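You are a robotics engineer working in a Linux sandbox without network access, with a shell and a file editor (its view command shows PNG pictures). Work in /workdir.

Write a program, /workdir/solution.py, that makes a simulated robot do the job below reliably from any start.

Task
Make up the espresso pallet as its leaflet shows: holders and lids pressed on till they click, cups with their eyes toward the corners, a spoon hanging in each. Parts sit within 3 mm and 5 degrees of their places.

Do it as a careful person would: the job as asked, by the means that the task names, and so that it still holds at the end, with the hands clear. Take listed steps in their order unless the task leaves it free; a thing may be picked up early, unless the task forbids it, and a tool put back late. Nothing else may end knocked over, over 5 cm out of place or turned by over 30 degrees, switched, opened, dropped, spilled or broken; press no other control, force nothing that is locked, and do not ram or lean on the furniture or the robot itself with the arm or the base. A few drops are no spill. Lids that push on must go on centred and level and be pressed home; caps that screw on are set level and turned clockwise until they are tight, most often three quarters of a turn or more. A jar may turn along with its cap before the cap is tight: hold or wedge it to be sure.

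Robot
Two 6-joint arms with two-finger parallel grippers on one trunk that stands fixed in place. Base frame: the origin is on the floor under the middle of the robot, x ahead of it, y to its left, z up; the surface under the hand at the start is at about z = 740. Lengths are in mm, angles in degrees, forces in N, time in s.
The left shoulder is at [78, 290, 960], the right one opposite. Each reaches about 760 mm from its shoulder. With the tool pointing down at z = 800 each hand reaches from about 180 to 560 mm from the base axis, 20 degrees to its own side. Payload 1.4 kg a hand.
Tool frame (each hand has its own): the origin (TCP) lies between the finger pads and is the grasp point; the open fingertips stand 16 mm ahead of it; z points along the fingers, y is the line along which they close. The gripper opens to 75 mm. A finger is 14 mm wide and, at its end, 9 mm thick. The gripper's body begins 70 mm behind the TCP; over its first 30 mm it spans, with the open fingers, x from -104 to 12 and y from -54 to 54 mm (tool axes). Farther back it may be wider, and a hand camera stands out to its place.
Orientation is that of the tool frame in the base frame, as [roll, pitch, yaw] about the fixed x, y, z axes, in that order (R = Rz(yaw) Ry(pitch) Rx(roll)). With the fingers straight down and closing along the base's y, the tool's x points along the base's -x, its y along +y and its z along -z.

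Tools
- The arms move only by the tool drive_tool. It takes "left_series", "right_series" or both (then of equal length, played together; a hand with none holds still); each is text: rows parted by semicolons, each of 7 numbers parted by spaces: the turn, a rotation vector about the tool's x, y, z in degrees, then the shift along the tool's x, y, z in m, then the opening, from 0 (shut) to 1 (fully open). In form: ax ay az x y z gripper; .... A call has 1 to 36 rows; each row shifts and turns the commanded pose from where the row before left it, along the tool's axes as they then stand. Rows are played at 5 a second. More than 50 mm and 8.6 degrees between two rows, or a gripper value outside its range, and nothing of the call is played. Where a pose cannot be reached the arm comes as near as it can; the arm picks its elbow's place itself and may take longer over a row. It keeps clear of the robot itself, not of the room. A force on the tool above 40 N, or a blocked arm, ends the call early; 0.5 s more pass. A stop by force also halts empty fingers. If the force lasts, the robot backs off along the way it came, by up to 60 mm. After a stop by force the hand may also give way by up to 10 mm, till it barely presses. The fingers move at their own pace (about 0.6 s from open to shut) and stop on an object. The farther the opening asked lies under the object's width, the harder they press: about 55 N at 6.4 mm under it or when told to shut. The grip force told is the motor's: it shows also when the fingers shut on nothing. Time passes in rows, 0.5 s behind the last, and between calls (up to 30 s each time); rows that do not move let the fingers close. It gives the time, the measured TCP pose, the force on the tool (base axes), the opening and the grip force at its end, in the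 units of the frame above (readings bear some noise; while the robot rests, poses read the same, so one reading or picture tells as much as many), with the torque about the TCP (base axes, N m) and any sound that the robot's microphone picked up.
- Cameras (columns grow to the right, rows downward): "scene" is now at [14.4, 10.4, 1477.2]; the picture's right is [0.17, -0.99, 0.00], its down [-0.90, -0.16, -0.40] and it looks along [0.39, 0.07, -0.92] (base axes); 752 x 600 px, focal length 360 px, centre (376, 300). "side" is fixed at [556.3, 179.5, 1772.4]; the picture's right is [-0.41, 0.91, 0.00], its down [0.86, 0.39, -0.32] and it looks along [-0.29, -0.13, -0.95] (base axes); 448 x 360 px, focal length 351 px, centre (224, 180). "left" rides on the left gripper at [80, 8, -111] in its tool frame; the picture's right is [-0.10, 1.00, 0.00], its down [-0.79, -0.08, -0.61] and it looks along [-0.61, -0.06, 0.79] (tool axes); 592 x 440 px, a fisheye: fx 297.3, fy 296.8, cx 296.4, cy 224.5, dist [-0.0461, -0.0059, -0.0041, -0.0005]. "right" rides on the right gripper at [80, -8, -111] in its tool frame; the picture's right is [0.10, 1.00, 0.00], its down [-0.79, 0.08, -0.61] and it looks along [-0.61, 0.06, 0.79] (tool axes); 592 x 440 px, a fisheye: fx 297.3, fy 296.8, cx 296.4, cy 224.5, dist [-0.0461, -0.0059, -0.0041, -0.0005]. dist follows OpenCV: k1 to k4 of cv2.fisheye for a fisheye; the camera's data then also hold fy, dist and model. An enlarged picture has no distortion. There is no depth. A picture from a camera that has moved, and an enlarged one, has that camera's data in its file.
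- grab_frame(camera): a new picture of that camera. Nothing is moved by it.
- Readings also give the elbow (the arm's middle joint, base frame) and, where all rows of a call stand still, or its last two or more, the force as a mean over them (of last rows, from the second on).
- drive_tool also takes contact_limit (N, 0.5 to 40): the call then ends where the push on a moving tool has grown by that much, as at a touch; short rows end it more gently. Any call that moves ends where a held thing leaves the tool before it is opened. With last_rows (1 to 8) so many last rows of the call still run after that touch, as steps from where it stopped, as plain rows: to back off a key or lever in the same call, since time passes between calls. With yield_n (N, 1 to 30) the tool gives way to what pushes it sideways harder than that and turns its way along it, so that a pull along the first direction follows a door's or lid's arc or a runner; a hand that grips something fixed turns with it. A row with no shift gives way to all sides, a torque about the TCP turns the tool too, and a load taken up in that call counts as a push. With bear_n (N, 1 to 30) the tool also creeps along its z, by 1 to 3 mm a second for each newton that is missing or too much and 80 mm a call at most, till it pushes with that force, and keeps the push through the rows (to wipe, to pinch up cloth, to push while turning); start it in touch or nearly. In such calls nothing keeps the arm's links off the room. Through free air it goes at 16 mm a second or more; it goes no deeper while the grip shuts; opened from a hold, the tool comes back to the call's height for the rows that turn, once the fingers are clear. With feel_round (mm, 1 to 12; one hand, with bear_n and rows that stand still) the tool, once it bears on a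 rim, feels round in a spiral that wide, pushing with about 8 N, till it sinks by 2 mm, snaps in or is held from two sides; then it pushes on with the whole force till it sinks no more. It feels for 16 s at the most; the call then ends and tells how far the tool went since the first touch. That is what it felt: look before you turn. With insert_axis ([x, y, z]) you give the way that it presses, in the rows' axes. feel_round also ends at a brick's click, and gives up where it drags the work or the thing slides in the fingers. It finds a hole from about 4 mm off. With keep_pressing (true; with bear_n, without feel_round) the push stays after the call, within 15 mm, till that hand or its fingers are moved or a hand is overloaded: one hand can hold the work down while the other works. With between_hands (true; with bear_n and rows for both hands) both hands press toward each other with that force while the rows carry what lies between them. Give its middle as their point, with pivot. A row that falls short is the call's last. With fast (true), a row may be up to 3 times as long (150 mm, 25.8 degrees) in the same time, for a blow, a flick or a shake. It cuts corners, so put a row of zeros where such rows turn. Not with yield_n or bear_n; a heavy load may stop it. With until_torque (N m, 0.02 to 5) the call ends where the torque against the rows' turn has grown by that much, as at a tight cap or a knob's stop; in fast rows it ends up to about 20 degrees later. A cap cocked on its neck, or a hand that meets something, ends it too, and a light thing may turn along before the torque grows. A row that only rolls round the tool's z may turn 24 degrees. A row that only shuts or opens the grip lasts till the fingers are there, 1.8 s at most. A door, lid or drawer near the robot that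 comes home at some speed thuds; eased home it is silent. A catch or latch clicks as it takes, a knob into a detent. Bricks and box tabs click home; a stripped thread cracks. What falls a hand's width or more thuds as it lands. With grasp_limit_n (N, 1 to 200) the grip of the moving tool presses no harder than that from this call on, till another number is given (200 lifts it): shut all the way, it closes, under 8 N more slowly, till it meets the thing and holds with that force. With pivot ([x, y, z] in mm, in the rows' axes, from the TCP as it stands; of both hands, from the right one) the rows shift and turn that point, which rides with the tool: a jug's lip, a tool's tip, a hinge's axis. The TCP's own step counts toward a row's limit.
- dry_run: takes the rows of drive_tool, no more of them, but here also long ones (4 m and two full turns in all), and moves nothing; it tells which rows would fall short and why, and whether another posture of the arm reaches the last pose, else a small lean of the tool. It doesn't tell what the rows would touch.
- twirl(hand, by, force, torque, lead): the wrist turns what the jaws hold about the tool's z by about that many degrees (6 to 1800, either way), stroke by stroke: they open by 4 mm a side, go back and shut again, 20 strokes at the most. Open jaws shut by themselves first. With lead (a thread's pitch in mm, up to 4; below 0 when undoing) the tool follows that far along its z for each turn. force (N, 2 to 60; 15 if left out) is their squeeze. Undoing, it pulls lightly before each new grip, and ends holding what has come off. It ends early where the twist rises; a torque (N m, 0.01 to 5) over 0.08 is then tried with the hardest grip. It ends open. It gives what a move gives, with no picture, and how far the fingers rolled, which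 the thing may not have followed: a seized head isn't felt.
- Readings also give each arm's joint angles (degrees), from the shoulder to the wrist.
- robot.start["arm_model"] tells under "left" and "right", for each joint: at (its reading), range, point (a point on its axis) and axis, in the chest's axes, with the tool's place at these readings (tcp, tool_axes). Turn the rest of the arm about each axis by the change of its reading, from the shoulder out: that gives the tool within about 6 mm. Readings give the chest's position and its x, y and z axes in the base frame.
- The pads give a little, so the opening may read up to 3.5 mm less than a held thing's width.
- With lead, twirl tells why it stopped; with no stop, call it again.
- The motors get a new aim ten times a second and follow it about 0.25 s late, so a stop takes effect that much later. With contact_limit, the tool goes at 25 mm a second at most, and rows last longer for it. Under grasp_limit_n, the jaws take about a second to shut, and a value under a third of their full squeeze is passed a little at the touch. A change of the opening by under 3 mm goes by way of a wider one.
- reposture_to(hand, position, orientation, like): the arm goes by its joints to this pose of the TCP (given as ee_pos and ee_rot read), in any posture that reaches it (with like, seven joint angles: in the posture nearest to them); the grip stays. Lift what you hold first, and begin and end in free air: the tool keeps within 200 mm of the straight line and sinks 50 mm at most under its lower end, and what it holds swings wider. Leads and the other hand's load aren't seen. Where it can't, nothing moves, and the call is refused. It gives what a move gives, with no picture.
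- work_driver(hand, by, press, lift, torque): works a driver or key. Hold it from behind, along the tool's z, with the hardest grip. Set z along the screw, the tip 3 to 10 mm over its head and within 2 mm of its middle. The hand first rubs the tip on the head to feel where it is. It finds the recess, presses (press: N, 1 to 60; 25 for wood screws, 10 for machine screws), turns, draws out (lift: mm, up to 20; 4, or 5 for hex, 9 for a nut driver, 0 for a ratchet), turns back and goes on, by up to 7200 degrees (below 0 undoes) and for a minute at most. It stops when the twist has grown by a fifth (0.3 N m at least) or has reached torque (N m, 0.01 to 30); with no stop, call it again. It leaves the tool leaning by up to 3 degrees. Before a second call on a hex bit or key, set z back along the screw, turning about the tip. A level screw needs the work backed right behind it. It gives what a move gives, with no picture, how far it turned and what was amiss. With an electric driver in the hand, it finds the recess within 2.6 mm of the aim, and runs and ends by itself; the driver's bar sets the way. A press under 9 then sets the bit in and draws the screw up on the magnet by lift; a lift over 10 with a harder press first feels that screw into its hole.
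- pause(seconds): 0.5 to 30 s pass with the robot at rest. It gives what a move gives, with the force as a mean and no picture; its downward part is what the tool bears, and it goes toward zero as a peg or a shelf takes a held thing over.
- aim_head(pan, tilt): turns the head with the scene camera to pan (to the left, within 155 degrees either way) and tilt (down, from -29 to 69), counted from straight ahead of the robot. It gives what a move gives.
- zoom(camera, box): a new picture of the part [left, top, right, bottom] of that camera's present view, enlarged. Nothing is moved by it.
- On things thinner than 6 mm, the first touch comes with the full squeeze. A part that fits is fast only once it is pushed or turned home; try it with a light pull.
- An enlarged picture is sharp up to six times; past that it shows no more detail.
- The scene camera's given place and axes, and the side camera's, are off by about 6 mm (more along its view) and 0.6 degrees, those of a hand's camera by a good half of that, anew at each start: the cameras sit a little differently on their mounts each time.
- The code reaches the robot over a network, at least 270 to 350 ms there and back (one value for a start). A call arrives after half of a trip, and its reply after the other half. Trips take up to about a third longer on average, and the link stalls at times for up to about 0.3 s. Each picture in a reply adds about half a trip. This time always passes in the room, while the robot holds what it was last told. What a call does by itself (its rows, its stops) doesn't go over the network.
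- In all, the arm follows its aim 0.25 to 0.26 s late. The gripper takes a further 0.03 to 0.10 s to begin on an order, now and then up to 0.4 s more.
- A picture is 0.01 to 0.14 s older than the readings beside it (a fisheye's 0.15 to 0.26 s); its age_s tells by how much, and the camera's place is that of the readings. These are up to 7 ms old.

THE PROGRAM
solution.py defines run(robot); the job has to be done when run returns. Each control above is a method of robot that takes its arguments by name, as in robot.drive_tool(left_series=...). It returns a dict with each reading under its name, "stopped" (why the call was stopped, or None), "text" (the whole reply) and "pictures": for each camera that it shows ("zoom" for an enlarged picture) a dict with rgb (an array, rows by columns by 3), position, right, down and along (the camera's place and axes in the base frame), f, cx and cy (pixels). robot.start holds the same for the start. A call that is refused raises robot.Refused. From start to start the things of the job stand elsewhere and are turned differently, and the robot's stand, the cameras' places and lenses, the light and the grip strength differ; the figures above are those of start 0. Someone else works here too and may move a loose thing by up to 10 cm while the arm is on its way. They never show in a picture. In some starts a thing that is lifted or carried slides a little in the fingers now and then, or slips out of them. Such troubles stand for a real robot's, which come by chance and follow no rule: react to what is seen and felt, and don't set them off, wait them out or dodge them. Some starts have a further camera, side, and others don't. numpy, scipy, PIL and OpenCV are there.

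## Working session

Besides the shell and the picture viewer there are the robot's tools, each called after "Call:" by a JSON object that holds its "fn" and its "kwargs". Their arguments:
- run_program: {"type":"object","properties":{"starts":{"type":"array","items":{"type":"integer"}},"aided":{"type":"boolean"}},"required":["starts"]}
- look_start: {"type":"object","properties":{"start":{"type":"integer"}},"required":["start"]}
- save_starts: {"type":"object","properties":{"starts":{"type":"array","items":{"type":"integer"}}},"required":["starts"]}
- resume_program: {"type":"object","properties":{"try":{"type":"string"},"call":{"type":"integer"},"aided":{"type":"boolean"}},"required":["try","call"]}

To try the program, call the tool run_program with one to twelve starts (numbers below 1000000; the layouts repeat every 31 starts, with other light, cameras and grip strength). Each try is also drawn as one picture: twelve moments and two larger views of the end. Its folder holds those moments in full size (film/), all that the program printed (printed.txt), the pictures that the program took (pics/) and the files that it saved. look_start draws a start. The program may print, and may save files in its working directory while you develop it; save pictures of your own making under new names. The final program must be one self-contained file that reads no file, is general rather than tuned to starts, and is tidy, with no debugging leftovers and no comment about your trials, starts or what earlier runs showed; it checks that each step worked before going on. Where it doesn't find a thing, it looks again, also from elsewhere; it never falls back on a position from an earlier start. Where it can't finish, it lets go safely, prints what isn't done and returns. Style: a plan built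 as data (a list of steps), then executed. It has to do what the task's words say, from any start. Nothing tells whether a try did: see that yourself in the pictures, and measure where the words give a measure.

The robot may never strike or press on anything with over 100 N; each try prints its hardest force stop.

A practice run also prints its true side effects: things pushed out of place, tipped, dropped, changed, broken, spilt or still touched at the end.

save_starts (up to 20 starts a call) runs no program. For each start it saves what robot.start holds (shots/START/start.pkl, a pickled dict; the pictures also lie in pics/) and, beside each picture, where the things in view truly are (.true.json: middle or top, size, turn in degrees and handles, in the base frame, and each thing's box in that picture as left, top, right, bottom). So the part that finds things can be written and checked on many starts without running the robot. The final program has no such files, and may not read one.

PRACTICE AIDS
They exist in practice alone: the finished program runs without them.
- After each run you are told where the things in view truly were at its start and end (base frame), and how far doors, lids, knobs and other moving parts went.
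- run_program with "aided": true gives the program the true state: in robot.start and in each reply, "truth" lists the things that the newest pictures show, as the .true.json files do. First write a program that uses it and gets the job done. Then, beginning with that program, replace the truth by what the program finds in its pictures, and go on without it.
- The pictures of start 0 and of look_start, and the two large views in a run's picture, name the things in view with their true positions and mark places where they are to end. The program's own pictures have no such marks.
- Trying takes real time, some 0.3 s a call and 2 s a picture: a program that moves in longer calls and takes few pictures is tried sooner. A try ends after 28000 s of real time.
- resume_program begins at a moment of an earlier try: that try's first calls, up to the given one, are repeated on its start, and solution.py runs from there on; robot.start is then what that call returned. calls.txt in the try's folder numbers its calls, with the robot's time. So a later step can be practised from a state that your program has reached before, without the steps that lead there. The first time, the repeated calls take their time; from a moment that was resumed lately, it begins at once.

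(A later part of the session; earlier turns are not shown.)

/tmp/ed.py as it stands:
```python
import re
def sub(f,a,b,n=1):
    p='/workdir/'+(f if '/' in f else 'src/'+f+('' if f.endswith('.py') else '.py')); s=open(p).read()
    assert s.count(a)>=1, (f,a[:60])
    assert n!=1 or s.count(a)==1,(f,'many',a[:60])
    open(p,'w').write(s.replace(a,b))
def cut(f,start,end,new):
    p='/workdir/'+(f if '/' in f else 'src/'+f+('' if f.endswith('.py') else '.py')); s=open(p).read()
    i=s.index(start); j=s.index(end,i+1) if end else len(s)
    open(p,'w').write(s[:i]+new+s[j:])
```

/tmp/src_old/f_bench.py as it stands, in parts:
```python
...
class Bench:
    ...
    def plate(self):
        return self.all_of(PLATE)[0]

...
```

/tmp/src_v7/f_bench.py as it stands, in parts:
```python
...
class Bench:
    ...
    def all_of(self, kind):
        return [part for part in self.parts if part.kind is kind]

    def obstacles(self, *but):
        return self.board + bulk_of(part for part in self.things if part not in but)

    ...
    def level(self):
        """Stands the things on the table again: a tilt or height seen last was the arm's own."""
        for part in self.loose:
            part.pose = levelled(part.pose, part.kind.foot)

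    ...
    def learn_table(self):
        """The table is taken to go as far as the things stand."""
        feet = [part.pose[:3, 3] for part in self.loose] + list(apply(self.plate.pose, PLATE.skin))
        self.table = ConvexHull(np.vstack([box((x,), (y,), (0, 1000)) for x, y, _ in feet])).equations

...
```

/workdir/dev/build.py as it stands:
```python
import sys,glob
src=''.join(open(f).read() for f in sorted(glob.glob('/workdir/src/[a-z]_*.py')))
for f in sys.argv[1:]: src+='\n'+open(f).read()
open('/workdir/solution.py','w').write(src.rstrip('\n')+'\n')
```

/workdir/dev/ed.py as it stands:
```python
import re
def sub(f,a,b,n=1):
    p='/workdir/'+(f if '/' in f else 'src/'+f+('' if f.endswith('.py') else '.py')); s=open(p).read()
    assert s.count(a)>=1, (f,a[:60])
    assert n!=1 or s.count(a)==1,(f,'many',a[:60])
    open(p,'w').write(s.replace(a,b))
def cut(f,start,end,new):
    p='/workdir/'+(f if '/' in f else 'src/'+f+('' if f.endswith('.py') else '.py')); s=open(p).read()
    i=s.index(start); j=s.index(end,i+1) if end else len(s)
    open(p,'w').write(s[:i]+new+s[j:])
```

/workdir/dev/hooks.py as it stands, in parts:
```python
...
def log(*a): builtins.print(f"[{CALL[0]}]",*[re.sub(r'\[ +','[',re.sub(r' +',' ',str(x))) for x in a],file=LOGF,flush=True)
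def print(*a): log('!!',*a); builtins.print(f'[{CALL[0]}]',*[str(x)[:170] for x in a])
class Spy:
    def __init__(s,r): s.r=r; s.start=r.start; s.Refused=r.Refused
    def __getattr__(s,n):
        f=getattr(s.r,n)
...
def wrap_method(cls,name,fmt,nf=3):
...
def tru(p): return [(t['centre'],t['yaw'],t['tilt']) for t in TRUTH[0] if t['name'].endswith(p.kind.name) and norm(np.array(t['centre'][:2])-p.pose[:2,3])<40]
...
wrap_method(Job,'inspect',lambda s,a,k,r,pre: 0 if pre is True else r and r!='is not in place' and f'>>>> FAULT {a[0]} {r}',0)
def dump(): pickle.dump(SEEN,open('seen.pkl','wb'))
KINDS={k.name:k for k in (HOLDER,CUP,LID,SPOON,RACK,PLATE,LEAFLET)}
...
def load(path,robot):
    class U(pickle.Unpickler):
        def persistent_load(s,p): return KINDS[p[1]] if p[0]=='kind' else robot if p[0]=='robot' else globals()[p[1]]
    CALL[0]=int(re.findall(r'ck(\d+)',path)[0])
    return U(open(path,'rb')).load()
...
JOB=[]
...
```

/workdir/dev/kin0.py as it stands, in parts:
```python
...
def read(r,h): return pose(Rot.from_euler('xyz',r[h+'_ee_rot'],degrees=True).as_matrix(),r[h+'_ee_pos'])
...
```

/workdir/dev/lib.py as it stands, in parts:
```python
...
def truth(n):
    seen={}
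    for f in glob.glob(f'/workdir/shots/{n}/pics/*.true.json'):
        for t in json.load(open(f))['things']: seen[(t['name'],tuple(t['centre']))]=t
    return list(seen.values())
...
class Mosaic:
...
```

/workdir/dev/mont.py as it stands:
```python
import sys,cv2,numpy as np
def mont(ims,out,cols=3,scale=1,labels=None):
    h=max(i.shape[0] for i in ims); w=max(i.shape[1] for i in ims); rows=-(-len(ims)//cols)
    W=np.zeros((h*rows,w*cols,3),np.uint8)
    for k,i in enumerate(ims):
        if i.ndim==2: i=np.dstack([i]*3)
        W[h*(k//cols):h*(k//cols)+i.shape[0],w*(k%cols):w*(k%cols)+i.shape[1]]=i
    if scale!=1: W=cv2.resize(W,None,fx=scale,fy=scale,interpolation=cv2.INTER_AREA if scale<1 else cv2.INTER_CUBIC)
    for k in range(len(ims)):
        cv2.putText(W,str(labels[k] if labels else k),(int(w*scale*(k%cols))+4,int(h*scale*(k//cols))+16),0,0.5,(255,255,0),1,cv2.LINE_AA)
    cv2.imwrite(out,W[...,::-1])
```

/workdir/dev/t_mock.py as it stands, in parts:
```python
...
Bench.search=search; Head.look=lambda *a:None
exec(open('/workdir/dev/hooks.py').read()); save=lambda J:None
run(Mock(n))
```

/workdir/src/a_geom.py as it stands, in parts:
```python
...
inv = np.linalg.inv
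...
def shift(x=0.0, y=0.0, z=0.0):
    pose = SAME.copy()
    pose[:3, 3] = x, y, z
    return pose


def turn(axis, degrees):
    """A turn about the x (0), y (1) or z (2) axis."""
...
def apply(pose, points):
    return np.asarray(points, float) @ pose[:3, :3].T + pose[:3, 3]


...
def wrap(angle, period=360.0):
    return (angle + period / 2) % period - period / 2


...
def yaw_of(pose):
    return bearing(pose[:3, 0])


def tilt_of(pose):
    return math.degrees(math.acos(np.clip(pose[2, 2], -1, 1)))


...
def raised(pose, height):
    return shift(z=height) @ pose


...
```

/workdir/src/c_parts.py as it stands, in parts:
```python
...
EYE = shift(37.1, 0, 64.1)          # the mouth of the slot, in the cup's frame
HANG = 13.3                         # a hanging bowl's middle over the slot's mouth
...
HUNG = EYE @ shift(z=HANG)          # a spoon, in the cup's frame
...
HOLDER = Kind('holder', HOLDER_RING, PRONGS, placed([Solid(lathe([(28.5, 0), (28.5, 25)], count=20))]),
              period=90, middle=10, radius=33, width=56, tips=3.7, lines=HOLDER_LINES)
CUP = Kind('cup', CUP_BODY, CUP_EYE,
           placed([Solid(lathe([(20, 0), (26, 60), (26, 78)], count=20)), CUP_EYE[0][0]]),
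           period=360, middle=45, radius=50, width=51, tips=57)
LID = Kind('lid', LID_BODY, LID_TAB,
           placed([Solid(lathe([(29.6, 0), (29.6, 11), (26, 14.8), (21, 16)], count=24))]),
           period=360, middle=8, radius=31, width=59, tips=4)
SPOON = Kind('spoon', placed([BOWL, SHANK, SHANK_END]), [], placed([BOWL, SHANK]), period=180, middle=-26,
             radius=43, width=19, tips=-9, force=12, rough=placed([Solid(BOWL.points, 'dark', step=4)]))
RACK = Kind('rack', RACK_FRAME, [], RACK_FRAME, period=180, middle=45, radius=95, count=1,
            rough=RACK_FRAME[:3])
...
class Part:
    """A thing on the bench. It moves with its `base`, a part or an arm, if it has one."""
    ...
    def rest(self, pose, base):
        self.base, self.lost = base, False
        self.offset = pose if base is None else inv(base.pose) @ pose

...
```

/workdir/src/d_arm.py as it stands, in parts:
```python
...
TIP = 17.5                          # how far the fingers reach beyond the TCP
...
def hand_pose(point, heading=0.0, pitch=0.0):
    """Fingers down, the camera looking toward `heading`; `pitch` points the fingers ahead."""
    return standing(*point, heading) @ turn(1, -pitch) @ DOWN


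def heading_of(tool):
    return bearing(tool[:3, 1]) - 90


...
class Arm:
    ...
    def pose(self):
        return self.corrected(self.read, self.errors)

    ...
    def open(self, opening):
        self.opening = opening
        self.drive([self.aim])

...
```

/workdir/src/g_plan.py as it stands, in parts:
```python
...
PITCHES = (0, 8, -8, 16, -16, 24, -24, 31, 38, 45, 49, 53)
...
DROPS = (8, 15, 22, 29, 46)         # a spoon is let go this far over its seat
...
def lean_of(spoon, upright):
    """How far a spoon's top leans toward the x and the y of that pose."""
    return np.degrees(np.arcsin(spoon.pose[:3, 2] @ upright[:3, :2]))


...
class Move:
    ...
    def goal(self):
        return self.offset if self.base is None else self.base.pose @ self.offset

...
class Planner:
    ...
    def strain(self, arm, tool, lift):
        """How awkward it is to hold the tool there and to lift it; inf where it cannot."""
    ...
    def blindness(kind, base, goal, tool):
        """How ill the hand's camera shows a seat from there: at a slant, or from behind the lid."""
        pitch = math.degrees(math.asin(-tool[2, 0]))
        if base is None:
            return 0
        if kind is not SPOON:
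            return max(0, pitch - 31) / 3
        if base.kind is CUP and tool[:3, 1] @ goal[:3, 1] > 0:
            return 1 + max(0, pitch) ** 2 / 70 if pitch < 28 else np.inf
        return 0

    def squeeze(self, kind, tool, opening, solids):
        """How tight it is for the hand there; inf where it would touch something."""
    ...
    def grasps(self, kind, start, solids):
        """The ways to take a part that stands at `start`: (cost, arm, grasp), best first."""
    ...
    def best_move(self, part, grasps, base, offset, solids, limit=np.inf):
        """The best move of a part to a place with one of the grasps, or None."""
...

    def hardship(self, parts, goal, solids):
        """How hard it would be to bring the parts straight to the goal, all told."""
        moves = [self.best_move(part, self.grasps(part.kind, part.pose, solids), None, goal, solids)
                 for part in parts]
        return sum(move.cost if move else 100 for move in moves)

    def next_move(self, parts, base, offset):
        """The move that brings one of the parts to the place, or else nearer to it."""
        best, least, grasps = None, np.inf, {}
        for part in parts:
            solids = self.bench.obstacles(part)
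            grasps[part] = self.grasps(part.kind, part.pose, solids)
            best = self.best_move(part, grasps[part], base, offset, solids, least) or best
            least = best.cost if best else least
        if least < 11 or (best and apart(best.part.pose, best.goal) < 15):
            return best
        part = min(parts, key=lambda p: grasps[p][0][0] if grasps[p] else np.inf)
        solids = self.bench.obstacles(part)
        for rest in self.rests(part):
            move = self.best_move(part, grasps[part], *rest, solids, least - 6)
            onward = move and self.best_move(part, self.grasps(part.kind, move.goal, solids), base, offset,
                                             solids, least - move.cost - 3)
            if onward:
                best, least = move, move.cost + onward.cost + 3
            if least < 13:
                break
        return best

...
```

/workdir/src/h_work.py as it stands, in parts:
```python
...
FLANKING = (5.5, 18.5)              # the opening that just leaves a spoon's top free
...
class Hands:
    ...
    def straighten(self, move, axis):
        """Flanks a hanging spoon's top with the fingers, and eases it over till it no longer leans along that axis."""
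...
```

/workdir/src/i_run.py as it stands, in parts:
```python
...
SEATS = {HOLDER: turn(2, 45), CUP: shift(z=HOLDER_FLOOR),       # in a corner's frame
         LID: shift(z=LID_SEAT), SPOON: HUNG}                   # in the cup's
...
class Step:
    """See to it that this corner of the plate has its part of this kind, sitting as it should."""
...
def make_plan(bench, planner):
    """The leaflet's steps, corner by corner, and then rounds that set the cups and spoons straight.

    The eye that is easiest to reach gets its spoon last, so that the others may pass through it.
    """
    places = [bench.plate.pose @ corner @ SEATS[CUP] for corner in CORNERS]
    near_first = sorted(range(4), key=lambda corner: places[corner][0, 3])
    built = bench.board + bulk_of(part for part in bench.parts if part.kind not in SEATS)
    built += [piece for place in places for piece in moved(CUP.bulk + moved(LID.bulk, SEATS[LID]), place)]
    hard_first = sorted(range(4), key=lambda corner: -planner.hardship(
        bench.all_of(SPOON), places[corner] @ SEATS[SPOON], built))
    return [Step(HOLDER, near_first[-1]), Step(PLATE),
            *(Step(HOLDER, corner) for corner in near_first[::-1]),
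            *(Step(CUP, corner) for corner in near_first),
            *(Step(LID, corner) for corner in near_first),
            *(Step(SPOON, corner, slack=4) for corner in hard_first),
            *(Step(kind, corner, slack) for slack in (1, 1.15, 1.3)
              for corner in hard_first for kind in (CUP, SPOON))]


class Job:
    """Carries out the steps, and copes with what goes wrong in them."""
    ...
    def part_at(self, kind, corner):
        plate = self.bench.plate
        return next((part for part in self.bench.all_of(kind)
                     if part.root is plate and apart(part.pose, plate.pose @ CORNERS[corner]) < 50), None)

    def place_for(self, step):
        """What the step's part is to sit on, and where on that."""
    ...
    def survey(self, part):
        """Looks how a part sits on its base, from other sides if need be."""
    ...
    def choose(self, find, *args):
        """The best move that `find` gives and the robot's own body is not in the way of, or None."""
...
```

```bash
cd /workdir; cat > /tmp/dbg.py <<'E'
exec(open('/workdir/dev/lib.py').read())
def hp(g): return f"{wrap(heading_of(g)):.0f}/{math.degrees(-math.asin(g[2,0])):.0f}"
for n in map(int,sys.argv[1:]):
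    F=Mosaic(n); J=Job(F); B=J.bench; Pn=J.planner; L=pickle.load(open(f'/workdir/mosaic/{n}.pkl','rb'))
    t=[t for t in truth(n) if 'plate' in t['name']][0]['centre']; d=shift(*(np.array(t[:2])-L[0][1][:2,3]))
    for nm,p in L:
        if nm!='spoon': next(q for q in B.things if q.lost and q.kind.name==nm).rest(d@p,None)
    B.learn_table()
    for c in range(4):
        for kind in (HOLDER,CUP,LID):
            base,off=J.place_for(Step(kind,c)); p=B.all_of(kind)[c]; p.rest(base.pose@off,base)
    print(n,'plate',B.plate.pose[:2,3],yaw_of(B.plate.pose),'rack yaw',yaw_of(B.all_of(RACK)[0].pose))
    for s in B.all_of(SPOON):
        G=Pn.grasps(SPOON,s.pose,B.obstacles(s)); print(' spoon',s.pose[:2,3],sorted({a.name[0]+hp(g) for c,a,g in G}))
    for c in range(4):
        cup=J.part_at(CUP,c); goal=cup.pose@HUNG; print(' corner',c,goal[:2,3],round(yaw_of(goal)))
        for arm in J.arms:
            for h in (0,180):
                out=[]
                for p in PITCHES:
                    g=hand_pose((0,0,0),h,p)@shift(0,0,-TIP+9)
                    ok=[d for d in DROPS if Pn.strain(arm,raised(goal@g,d),82-d)<np.inf and Pn.squeeze(SPOON,raised(goal@g,d),25,B.obstacles())<np.inf]
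                    if ok: out.append(f'{p}:{ok[0]}')
                if out: print('    ',arm.name,h,' '.join(out))
E
export OMP_NUM_THREADS=1 OPENBLAS_NUM_THREADS=1; timeout 500 python3 /tmp/dbg.py 5 10
```

```text
5 plate [442.  -3.] -44.56112840904107 rack yaw -61.700701764905965
 spoon [ 402.81 -309.22] ['r-180/-0', 'r-180/-16', 'r-180/-24', 'r-180/-8', 'r0/-0', 'r0/-16', 'r0/-24', 'r0/-8', 'r0/16', 'r0/24', 'r0/31', 'r0/38', 'r0/45', 'r0/49', 'r0/53', 'r0/8']
 spoon [ 436.26 -291.2 ] ['r-180/-0', 'r-180/-16', 'r-180/-24', 'r-180/-8', 'r0/-0', 'r0/-16', 'r0/-24', 'r0/-8', 'r0/16', 'r0/24', 'r0/31', 'r0/38', 'r0/45', 'r0/49', 'r0/53', 'r0/8']
 spoon [ 469.72 -273.19] ['r-180/-0', 'r-180/-16', 'r-180/-24', 'r-180/-8', 'r-180/8', 'r0/-0', 'r0/-16', 'r0/-8', 'r0/16', 'r0/24', 'r0/31', 'r0/38', 'r0/45', 'r0/49', 'r0/53', 'r0/8']
 spoon [ 503.18 -255.17] ['r-180/-0', 'r-180/-16', 'r-180/-24', 'r-180/-8', 'r-180/16', 'r-180/8', 'r0/-0', 'r0/-8', 'r0/16', 'r0/24', 'r0/31', 'r0/38', 'r0/8']
 corner 0 [539.91  -2.25] 0
     left 0 38:8 45:15 49:22 53:46
     right 0 31:8 38:8 45:15 49:22 53:46
 corner 1 [ 442.75 -100.91] -90
     left 0 38:8 45:15 49:22 53:46
     right 0 0:8 -8:8 -16:15 -24:15
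     right 180 0:8 8:8 16:15 24:15 31:8 38:8 45:8 49:8 53:8
 corner 2 [441.25  94.91] 90
     left 0 0:8 -8:8 -16:15 -24:15
     left 180 0:8 8:8 16:15 24:15 31:8 38:8 45:8 49:8 53:8
     right 0 31:8 38:8 45:15 49:22 53:46
 corner 3 [344.09  -3.75] -180
     left 180 0:8 8:8 16:15 24:15 31:8 38:8 45:8 49:8 53:8
     right 180 0:8 8:8 16:15 24:15 31:8 38:8 45:8 49:8 53:8
10 plate [387.  55.] -7.7780661066756975 rack yaw -7.389316080939384
 spoon [ 622.97 -179.87] ['r0/31', 'r0/38', 'r0/45', 'r0/49', 'r0/53']
 spoon [ 627.86 -142.19] ['r0/38', 'r0/45', 'r0/49', 'r0/53']
 spoon [ 632.75 -104.5 ] ['r0/38', 'r0/45', 'r0/49', 'r0/53']
 spoon [637.63 -66.82] ['r0/45', 'r0/49', 'r0/53']
 corner 0 [464.97 114.23] 37
     left 0 8:8 16:8 24:8 31:8 38:8 45:15 49:22 53:46
     left 180 0:8 -8:8 -16:15 -24:15
     right 0 31:8 38:8 45:15 49:22 53:46
 corner 1 [446.23 -22.97] -53
     left 0 16:8 24:8 31:8 38:8 45:15 49:22 53:46
 corner 2 [327.77 132.97] 127
     left 180 0:8 8:8 -8:8 16:15 24:15 31:8 38:8 45:8 49:8 53:8
     right 0 31:8 38:8 45:15 49:22 53:46
     right 180 -16:15 -24:15
 corner 3 [309.03  -4.23] -143
     left 0 0:8 8:8 -8:8 16:8 -16:15 24:8 -24:15 31:8 38:8
     left 180 0:8 8:8 -8:8 16:15 -16:15 24:15 -24:15 31:8 38:8 45:8 49:8
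     right 180 0:8 8:8 16:15 24:15 31:8 38:8 45:8 49:8 53:15
```

```bash
cd /workdir; cat > /tmp/e3.py <<'E'
exec(open('/workdir/dev/ed.py').read())
sub('g_plan',"            return 1 + max(0, pitch) ** 2 / 70 if pitch < 28 else np.inf\n","            return 1 + max(0, pitch) ** 2 / 60\n")
cut('g_plan',"    def hardship","    def next_move",'''    def hardship(self, spoons, cup, solids):
        """How hard it would be to hang the spoons straight in that cup, all told."""
        moves = [self.best_move(spoon, self.grasps(SPOON, spoon.pose, solids), cup, HUNG, solids)
                 for spoon in spoons]
        return sum(move.cost if move else 100 for move in moves)

''')
sub('i_run','''    hard_first = sorted(range(4), key=lambda corner: -planner.hardship(
        bench.all_of(SPOON), places[corner] @ SEATS[SPOON], built))
''','''    hardships = [planner.hardship(bench.all_of(SPOON), Part(CUP, place), built) for place in places]
    hard_first = sorted(range(4), key=lambda corner: -hardships[corner])
''')
sub('dev/hooks.py',"def dump():","""wrap_method(Hands,'straighten',lambda s,a,k,r,pre: (CALL[0],lean_of(a[0].part,a[0].base.pose),tru(a[0].part)) if pre is True else f'>>>> ax{a[1]} n{CALL[0]-pre[0]} from {pre[1]} {pre[2]} to {lean_of(a[0].part,a[0].base.pose)} {tru(a[0].part)} cup {tru(a[0].base)}',0)
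wrap_method(Eyes,'sight_spoon',lambda s,a,k,r,pre: 0 if pre is True else a[0].opening<28 and f'{r} lean {lean_of(a[1],a[1].base.pose)} tool {apply(inv(a[1].base.pose@HUNG),apply(a[0].pose,[0,0,TIP]))} w {a[0].width} {LAST.get(a[0].name+"_gripper_force")} truth {tru(a[1])} {tru(a[1].base)}',0)
def dump():""")
E
python3 /tmp/e3.py; cat > dev/x3.py <<'E'
# ---- experiment after the job: lean the spoons, and set them upright again
T0=time.time()
def tilt_cycle(J,n):
    global FLANKING
    c=n%4; sp=J.part_at(SPOON,c)
    if sp is None: return
    axis,deg=((0,6),(0,-5),(0,6),(1,5),(0,5),(1,-5),(0,-6))[n%7]
    J.bench.level(); m=J.choose(J.planner.best_straddle,sp,axis)
    log('>>>> INDUCE',axis,deg)
    m.offset=EYE@(turn(1,deg) if axis==0 else turn(0,-deg))@shift(z=HANG); J.hands.straighten(m,axis)
    for _ in range(2):
        J.bench.level(); J.survey(sp)
        if tilt_of(inv(sp.base.pose)@sp.pose)<3.3: break
        J.bench.level(); J.straighten(sp)
_fin2=Job.finish
def _fin3(s):
    log('>>>> JOB DONE',s.faults.values(),time.time()-T0,[(t['name'][-5:],t['yaw'],t['tilt']) for t in TRUTH[0]])
    if not any(s.faults.values()):
        t1=time.time(); n=0
        try:
            while time.time()-t1<9*60 and time.time()-T0<53*60 and n<12: tilt_cycle(s,n); n+=1
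        except Trouble as t: print('trouble',t)
    _fin2(s)
Job.finish=_fin3
E
export OMP_NUM_THREADS=1 OPENBLAS_NUM_THREADS=1; (timeout 300 python3 dev/t_plan.py 5 10 1 8 2>&1 | grep -E "spoon|^[0-9]|Error|line" > /tmp/p1.txt &); sed -e "s|^run(Mock(n))|exec(open('/workdir/dev/x3.py').read()); run(Mock(n))|" dev/t_mock.py > /tmp/t_mock3.py; timeout 500 python3 /tmp/t_mock3.py 10 1 0.03; grep -E "====|>>>>|!!" /tmp/mock/log.txt | tail -50 | cut -c1-170; cat /tmp/p1.txt
```

```text
[50] Trouble with the holder at corner 4: mock trouble 49.
[68] Trouble with the holder at corner 4: mock trouble 57.
[101] Trouble with the cup at corner 4: mock trouble 83.
[155] Trouble with the cup at corner 1: mock trouble 71.
[335] Trouble with the spoon at corner 3: mock trouble 5.
[678] The pallet is made up.
[506] straighten >>>> ax0 n14 from [-2.3 -0. ] [] to [0. 3.1] [] cup [] 
[507] survey >>>> spoon [0. 0.9 -0. -4. 0. 0. ] az128 fast False truth [] [] 
[507] choose ==== straddle left spoon [464.5 114.9] h-180 p-16 -> [465. 114.2 849.4] H-180 base cup drop 0 cost 4.9 t750.4000000000336 cpu35 
[513] straighten >>>> ax1 n6 from [-0. 4.] [] to [1.2 0. ] [] cup [] 
[514] survey >>>> spoon [0. 0.1 -0. -0.5 0. 0. ] az128 fast False truth [] [] 
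[514] choose ==== straddle right spoon [445.1 -23. ] h90 p16 -> [445.4 -23.6 849.4] H90 base cup drop 0 cost 3.6 t761.2000000000361 cpu35 
[514] >>>> INDUCE 0 -5
[529] straighten >>>> ax0 n15 from [-2.7 0. ] [] to [-0. -0.9] [] cup [] 
[530] survey >>>> spoon [0. -0.5 -0. 2.1 -0. 0. ] az-66 fast False truth [] [] 
[530] choose ==== straddle left spoon [328.2 132.8] h-90 p8 -> [328. 133.1 849.4] H-90 base cup drop 0 cost 3.3 t783.000000000041 cpu36 
[530] >>>> INDUCE 0 6
[545] straighten >>>> ax0 n15 from [-1.5 0. ] [] to [-0. 3.6] [] cup [] 
[546] survey >>>> spoon [0.1 0. -0. 0. 0.6 0. ] az31 fast False truth [] [] 
[546] choose ==== straddle right spoon [308.5 -3.5] h-180 p16 -> [309. -4.1 849.4] H-180 base cup drop 0 cost 1.7 t804.2000000000459 cpu37 
[546] >>>> INDUCE 1 5
[556] straighten >>>> ax1 n10 from [-0. -3.2] [] to [0. 5.] [] cup [] 
[557] survey >>>> spoon [-0.2 0. -0. 0. -1. 0. ] az39 fast False truth [] [] 
[557] choose ==== straddle left spoon [464.9 114.3] h-90 p16 -> [465. 114.2 849.4] H-90 base cup drop 0 cost 3.5 t824.6000000000505 cpu37 
[557] >>>> INDUCE 0 5
[572] straighten >>>> ax0 n15 from [-0. 0.5] [] to [-0. 4.5] [] cup [] 
[573] survey >>>> spoon [0.1 0. -0. 0. 0.4 0. ] az128 fast False truth [] [] 
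[573] choose ==== straddle right spoon [445.8 -23.3] h-180 p8 -> [445.4 -23.6 849.4] H-180 base cup drop 0 cost 3.9 t846.0000000000554 cpu37 
[573] >>>> INDUCE 1 -5
[581] straighten >>>> ax1 n8 from [0. 2.1] [] to [-0. -5.9] [] cup [] 
[582] survey >>>> spoon [0.1 0. -0. 0. 0.3 0. ] az-66 fast False truth [] [] 
[582] choose ==== straddle left spoon [327.9 133.2] h-90 p8 -> [328. 133.1 849.4] H-90 base cup drop 0 cost 3.3 t863.8000000000594 cpu38 
[582] >>>> INDUCE 0 -6
[597] straighten >>>> ax0 n15 from [0.6 -0. ] [] to [-0.9 0. ] [] cup [] 
[598] survey >>>> spoon [0. -0.2 -0. 0.7 0. 0. ] az31 fast False truth [] [] 
[598] choose ==== straddle left spoon [308.8 -4.3] h90 p8 -> [309. -4.1 849.4] H90 base cup drop 0 cost 3.3 t886.6000000000646 cpu38 
[598] >>>> INDUCE 0 6
[612] straighten >>>> ax0 n14 from [1. -0.] [] to [-0. -3.8] [] cup [] 
[613] survey >>>> spoon [-0.5 0. -0. 0. -2.1 0. ] az-98 fast False truth [] [] 
[613] choose ==== straddle left spoon [465.1 114.2] h-90 p16 -> [465. 114.2 849.4] H-90 base cup drop 0 cost 3.5 t901.0000000000679 cpu39 
[613] >>>> INDUCE 0 -5
[627] straighten >>>> ax0 n14 from [0.4 0. ] [] to [0. -1.6] [] cup [] 
[628] survey >>>> spoon [0.2 0. -0. 0. 1. 0. ] az128 fast False truth [] [] 
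[628] choose ==== straddle right spoon [445.4 -23.5] h90 p16 -> [445.4 -23.6 849.4] H90 base cup drop 0 cost 3.6 t918.0000000000717 cpu39 
[628] >>>> INDUCE 0 6
[643] straighten >>>> ax0 n15 from [-0.3 0. ] [] to [0. 1.1] [] cup [] 
[644] survey >>>> spoon [0. -0.2 -0. 1. -0. 0. ] az-66 fast False truth [] [] 
[644] choose ==== straddle left spoon [328.1 133.2] h-180 p24 -> [328. 133.1 849.4] H-180 base cup drop 0 cost 2.1 t939.6000000000766 cpu39 
[644] >>>> INDUCE 1 5
[659] straighten >>>> ax1 n15 from [0. -0.7] [] to [-5.5 0. ] [] cup [] 
[660] survey >>>> spoon [-0.5 0. -0. 0. -2. 0. ] az31 fast False truth [] [] 
[660] choose ==== straddle left spoon [308.6 -4.4] h90 p8 -> [309. -4.1 849.4] H90 base cup drop 0 cost 3.3 t962.0000000000817 cpu40 
[660] >>>> INDUCE 0 5
[674] straighten >>>> ax0 n14 from [2.1 -0. ] [] to [0. 0.] [] cup [] 
[675] survey >>>> spoon [0.2 0. -0. 0. 1. 0. ] az-98 fast False truth [] [] 
[678] !! The pallet is made up.
```

```bash
cd /workdir; sleep 20; cat /tmp/p1.txt; python3 dev/build.py dev/hooks.py dev/x3.py; ls dev/CK
```

```text
ls: cannot access 'dev/CK': No such file or directory
```

```bash
cd /workdir; sleep 30; cat /tmp/p1.txt; ps aux | grep t_plan | head -3
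```

```text
agent     3384  0.0  0.0   7696  3268 ?        S    19:36   0:00 timeout 300 python3 dev/t_plan.py 5 10 1 8
agent     3430  0.0  0.0   4320  2580 ?        S    19:38   0:00 grep t_plan
```

```bash
cd /workdir; for i in $(seq 30); do pgrep -f t_plan >/dev/null || break; sleep 5; done; cat /tmp/p1.txt
```

```text
5 2s
  spoon: r0/31/8H0c(26); r0/8/15H-180c(6) l0/8/15H180c(8); r0/8/15H180c(6); r0/8/15H-180c(6); 6s
10 1s
  spoon: r0/31/15H-180c(7) l-180/16/8H-0c(13); r0/38/15H-180c(8) l-180/-0/8H180c(7); r0/45/8H-180c(8) l-180/-8/8H-180c(9); r0/49/8H-180c(8); 7s
1 1s
  spoon: r0/16/15H180c(6) l0/16/8H0c(16); l0/53/8H-180c(9); r0/16/15H180c(6) l-180/8/8H-0c(10); r0/16/15H180c(6); 6s
8 1s
  spoon: r0/8/15H180c(6) l-180/24/8H0c(19); r0/16/15H180c(6) l-180/-0/8H180c(8); l0/38/15H-180c(8); r0/16/15H180c(6); 8s
```

Call:
{"fn": "run_program", "kwargs": {"starts": [67,41,42,65], "aided": true}}

```text
start 67: the program ran to its end; ended at 3001 s after 1681 calls; force stops 0; side effects: esp spoon3 on the floor; esp spoon2 is still touched; picture: runs/022_start67/film.png
truly, at the start (base frame, mm): pallet plate middle [442.0, -4.0, 756.0], turned -135.0 degrees; espresso cup middle [489.0, 141.0, 779.0], turned 148.0 degrees; mocha spoon middle [502.0, -253.0, 789.0], turned 118.0 degrees; espresso cup middle [560.0, 234.0, 779.0], turned 153.0 degrees; mocha spoon middle [468.0, -271.0, 789.0], turned 118.0 degrees; espresso cup middle [587.0, 61.0, 779.0], turned -121.0 degrees; mocha spoon middle [435.0, -289.0, 789.0], turned 118.0 degrees; espresso cup middle [631.0, 167.0, 779.0], turned -73.0 degrees; mocha spoon middle [401.0, -306.0, 789.0], turned 118.0 degrees; cup holder middle [248.0, -48.0, 752.0], turned 18.0 degrees; espresso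 lid middle [710.0, 80.0, 748.0], turned 126.0 degrees; cup holder middle [241.0, -209.0, 752.0], turned -124.0 degrees; espresso lid middle [669.0, -17.0, 748.0], turned 5.0 degrees; cup holder middle [351.0, -119.0, 752.0], turned -55.0 degrees; espresso lid middle [615.0, -105.0, 748.0], turned 84.0 degrees; cup holder middle [292.0, -337.0, 752.0], turned -141.0 degrees
truly, at the end (base frame, mm): pallet plate middle [441.0, -5.0, 756.0], turned -135.0 degrees; espresso cup middle [439.0, 64.0, 811.0], turned 95.0 degrees; mocha spoon middle [324.0, -83.0, 741.0], turned -50.0 degrees; espresso cup middle [374.0, -6.0, 811.0], turned 179.0 degrees; mocha spoon middle [338.0, -8.0, 880.0], turned 180.0 degrees; espresso cup middle [510.0, -4.0, 811.0], turned 3.0 degrees; mocha spoon middle [225.0, 159.0, 1.0], turned 114.0 degrees; espresso cup middle [441.0, -73.0, 811.0], turned -90.0 degrees; mocha spoon middle [537.0, -4.0, 823.0], turned -166.0 degrees; cup holder middle [381.0, -5.0, 780.0], turned 45.0 degrees; espresso lid middle [440.0, 56.0, 847.0], turned 97.0 degrees; cup holder middle [442.0, -65.0, 780.0], turned -44.0 degrees; espresso lid middle [502.0, -5.0, 847.0], turned 3.0 degrees; cup holder middle [502.0, -4.0, 780.0], turned -44.0 degrees; espresso lid middle [441.0, -64.0, 847.0], turned -90.0 degrees; cup holder middle [441.0, 56.0, 780.0], turned -134.0 degrees
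[672] Trouble with the spoon at corner 3: the spoon does not lie in the fingers as it should.
[762] Trouble with the spoon at corner 3: the spoon is not to be seen.
[774] Trouble with the spoon at corner 3: the spoon is not to be seen.
[793] Trouble with the spoon at corner 3: the fingers missed the spoon.
[806] Trouble with the spoon at corner 3: the spoon is not to be seen.
[819] Trouble with the spoon at corner 3: the spoon is not to be seen.
[831] Trouble with the spoon at corner 3: the spoon is not to be seen.
[1171] Trouble with the spoon at corner 4: the spoon is not in its place.
[1247] Trouble with the spoon at corner 4: the spoon is not in its place.
[1532] Trouble with the spoon at corner 2: the spoon does not come out of the cup.
[1560] Trouble with the spoon at corner 2: the spoon does not come out of the cup.
[1587] Trouble with the spoon at corner 2: the spoon does not come out of the cup.
[1681] s_time()>1100: raise RuntimeError('dev limit')
                                                         ^^^^^^^^^^^^^^^^^^^^^^^^^^^^^^^
RuntimeError: dev limit

start 41: the program ran to its end; ended at 2329 s after 1358 calls; force stops 0; side effects: none; picture: runs/022_start41/film.png
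truly, at the start (base frame, mm): pallet plate middle [387.0, 55.0, 756.0], turned -97.0 degrees; espresso cup middle [355.0, 218.0, 779.0], turned -12.0 degrees; mocha spoon middle [638.0, -64.0, 789.0], turned 174.0 degrees; espresso cup middle [364.0, 308.0, 779.0], turned -68.0 degrees; mocha spoon middle [633.0, -102.0, 789.0], turned 174.0 degrees; espresso cup middle [487.0, 207.0, 779.0], turned -65.0 degrees; mocha spoon middle [629.0, -140.0, 789.0], turned 174.0 degrees; espresso cup middle [459.0, 302.0, 779.0], turned -177.0 degrees; mocha spoon middle [625.0, -177.0, 789.0], turned 174.0 degrees; cup holder middle [504.0, -100.0, 752.0], turned -169.0 degrees; espresso lid middle [672.0, 306.0, 748.0], turned 96.0 degrees; cup holder middle [304.0, -103.0, 752.0], turned -73.0 degrees; espresso lid middle [600.0, 217.0, 748.0], turned 70.0 degrees; cup holder middle [577.0, -293.0, 752.0], turned -94.0 degrees; espresso lid middle [551.0, 53.0, 748.0], turned -164.0 degrees; cup holder middle [515.0, -191.0, 752.0], turned -17.0 degrees
truly, at the end (base frame, mm): pallet plate middle [386.0, 55.0, 756.0], turned -97.0 degrees; espresso cup middle [442.0, 98.0, 811.0], turned 37.0 degrees; mocha spoon middle [307.0, -6.0, 823.0], turned -141.0 degrees; espresso cup middle [345.0, 109.0, 811.0], turned 128.0 degrees; mocha spoon middle [464.0, 114.0, 823.0], turned -142.0 degrees; espresso cup middle [428.0, 2.0, 811.0], turned -54.0 degrees; mocha spoon middle [328.0, 131.0, 823.0], turned -52.0 degrees; espresso cup middle [332.0, 12.0, 811.0], turned -140.0 degrees; mocha spoon middle [446.0, -23.0, 824.0], turned -54.0 degrees; cup holder middle [424.0, 7.0, 780.0], turned 173.0 degrees; espresso lid middle [436.0, 93.0, 847.0], turned 37.0 degrees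; cup holder middle [434.0, 92.0, 780.0], turned -7.0 degrees; espresso lid middle [350.0, 103.0, 847.0], turned 128.0 degrees; cup holder middle [338.0, 18.0, 780.0], turned -97.0 degrees; espresso lid middle [423.0, 8.0, 847.0], turned -54.0 degrees; cup holder middle [349.0, 103.0, 780.0], turned -7.0 degrees
[1357] The pallet is made up.

start 42: the program ran to its end; ended at 2557 s after 1425 calls; force stops 0; side effects: none; picture: runs/022_start42/film.png
truly, at the start (base frame, mm): pallet plate middle [421.0, 95.0, 756.0], turned -87.0 degrees; espresso cup middle [286.0, 239.0, 779.0], turned -103.0 degrees; mocha spoon middle [574.0, -79.0, 789.0], turned -169.0 degrees; espresso cup middle [369.0, 359.0, 779.0], turned -137.0 degrees; mocha spoon middle [581.0, -116.0, 789.0], turned -169.0 degrees; espresso cup middle [385.0, 247.0, 779.0], turned -42.0 degrees; mocha spoon middle [589.0, -153.0, 789.0], turned -169.0 degrees; espresso cup middle [510.0, 381.0, 779.0], turned -17.0 degrees; mocha spoon middle [596.0, -190.0, 789.0], turned -169.0 degrees; cup holder middle [464.0, -70.0, 752.0], turned 120.0 degrees; espresso lid middle [636.0, 375.0, 748.0], turned 65.0 degrees; cup holder middle [360.0, -82.0, 752.0], turned -50.0 degrees; espresso lid middle [564.0, 269.0, 748.0], turned 40.0 degrees; cup holder middle [355.0, -228.0, 752.0], turned -75.0 degrees; espresso lid middle [616.0, 167.0, 748.0], turned -6.0 degrees; cup holder middle [447.0, -188.0, 752.0], turned -2.0 degrees
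truly, at the end (base frame, mm): pallet plate middle [419.0, 92.0, 756.0], turned -87.0 degrees; espresso cup middle [374.0, 40.0, 811.0], turned -131.0 degrees; mocha spoon middle [354.0, 17.0, 823.0], turned -131.0 degrees; espresso cup middle [367.0, 137.0, 811.0], turned 138.0 degrees; mocha spoon middle [482.0, 162.0, 823.0], turned -131.0 degrees; espresso cup middle [470.0, 46.0, 811.0], turned -42.0 degrees; mocha spoon middle [346.0, 155.0, 823.0], turned -42.0 degrees; espresso cup middle [463.0, 143.0, 811.0], turned 48.0 degrees; mocha spoon middle [494.0, 26.0, 823.0], turned -52.0 degrees; cup holder middle [459.0, 137.0, 780.0], turned -177.0 degrees; espresso lid middle [464.0, 51.0, 847.0], turned -44.0 degrees; cup holder middle [464.0, 51.0, 780.0], turned -87.0 degrees; espresso lid middle [373.0, 131.0, 847.0], turned 137.0 degrees; cup holder middle [373.0, 132.0, 780.0], turned 3.0 degrees; espresso lid middle [458.0, 137.0, 847.0], turned 47.0 degrees; cup holder middle [378.0, 46.0, 780.0], turned 3.0 degrees
truly, parts that move: blue mailer left inner wall turns from 90 (shut) to 0 (open) degrees: 0 at the start, 0 to 0 on the way, 0 at the end; blue mailer front wall turns from 90 (shut) to 0 (open) degrees: 0 at the start, 0 to 0 on the way, 0 at the end
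[1424] The pallet is made up.

start 65: the program ran to its end; ended at 2224 s after 1231 calls; force stops 0; side effects: none; picture: runs/022_start65/film.png
truly, at the start (base frame, mm): pallet plate middle [315.0, 110.0, 756.0], turned -90.0 degrees; espresso cup middle [263.0, 245.0, 779.0], turned 165.0 degrees; mocha spoon middle [533.0, -30.0, 789.0], turned 176.0 degrees; espresso cup middle [304.0, 362.0, 779.0], turned -9.0 degrees; mocha spoon middle [530.0, -68.0, 789.0], turned 176.0 degrees; espresso cup middle [408.0, 294.0, 779.0], turned 168.0 degrees; mocha spoon middle [527.0, -106.0, 789.0], turned 176.0 degrees; espresso cup middle [398.0, 381.0, 779.0], turned -91.0 degrees; mocha spoon middle [524.0, -144.0, 789.0], turned 176.0 degrees; cup holder middle [243.0, -69.0, 752.0], turned -173.0 degrees; espresso lid middle [525.0, 354.0, 748.0], turned -102.0 degrees; cup holder middle [401.0, -42.0, 752.0], turned -113.0 degrees; espresso lid middle [526.0, 263.0, 748.0], turned -147.0 degrees; cup holder middle [443.0, -238.0, 752.0], turned 17.0 degrees; espresso lid middle [518.0, 173.0, 748.0], turned -81.0 degrees; cup holder middle [305.0, -176.0, 752.0], turned -8.0 degrees
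truly, at the end (base frame, mm): pallet plate middle [315.0, 110.0, 756.0], turned -90.0 degrees; espresso cup middle [267.0, 61.0, 811.0], turned -135.0 degrees; mocha spoon middle [246.0, 182.0, 823.0], turned 133.0 degrees; espresso cup middle [364.0, 60.0, 811.0], turned -45.0 degrees; mocha spoon middle [246.0, 39.0, 823.0], turned -135.0 degrees; espresso cup middle [365.0, 160.0, 811.0], turned 45.0 degrees; mocha spoon middle [451.0, 127.0, 743.0], turned 59.0 degrees; espresso cup middle [268.0, 160.0, 811.0], turned 135.0 degrees; mocha spoon middle [383.0, 41.0, 823.0], turned 138.0 degrees; cup holder middle [272.0, 68.0, 780.0], turned 90.0 degrees; espresso lid middle [274.0, 154.0, 847.0], turned 134.0 degrees; cup holder middle [358.0, 153.0, 780.0], turned 90.0 degrees; espresso lid middle [273.0, 67.0, 847.0], turned -136.0 degrees; cup holder middle [358.0, 67.0, 780.0], turned 0.0 degrees; espresso lid middle [359.0, 66.0, 847.0], turned -44.0 degrees; cup holder middle [272.0, 154.0, 780.0], turned 90.0 degrees
[302] Trouble with the lid at corner 4: the lid is not where it was.
[733] Trouble with the spoon at corner 1: the spoon has left the fingers.
[817] Trouble with the spoon at corner 3: the left arm was stopped: out of reach.
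[1150] Trouble with the spoon at corner 1: the spoon is not to be seen.
[1227] trouble the spoon is not to be seen
[1230] The pallet is made up.
```

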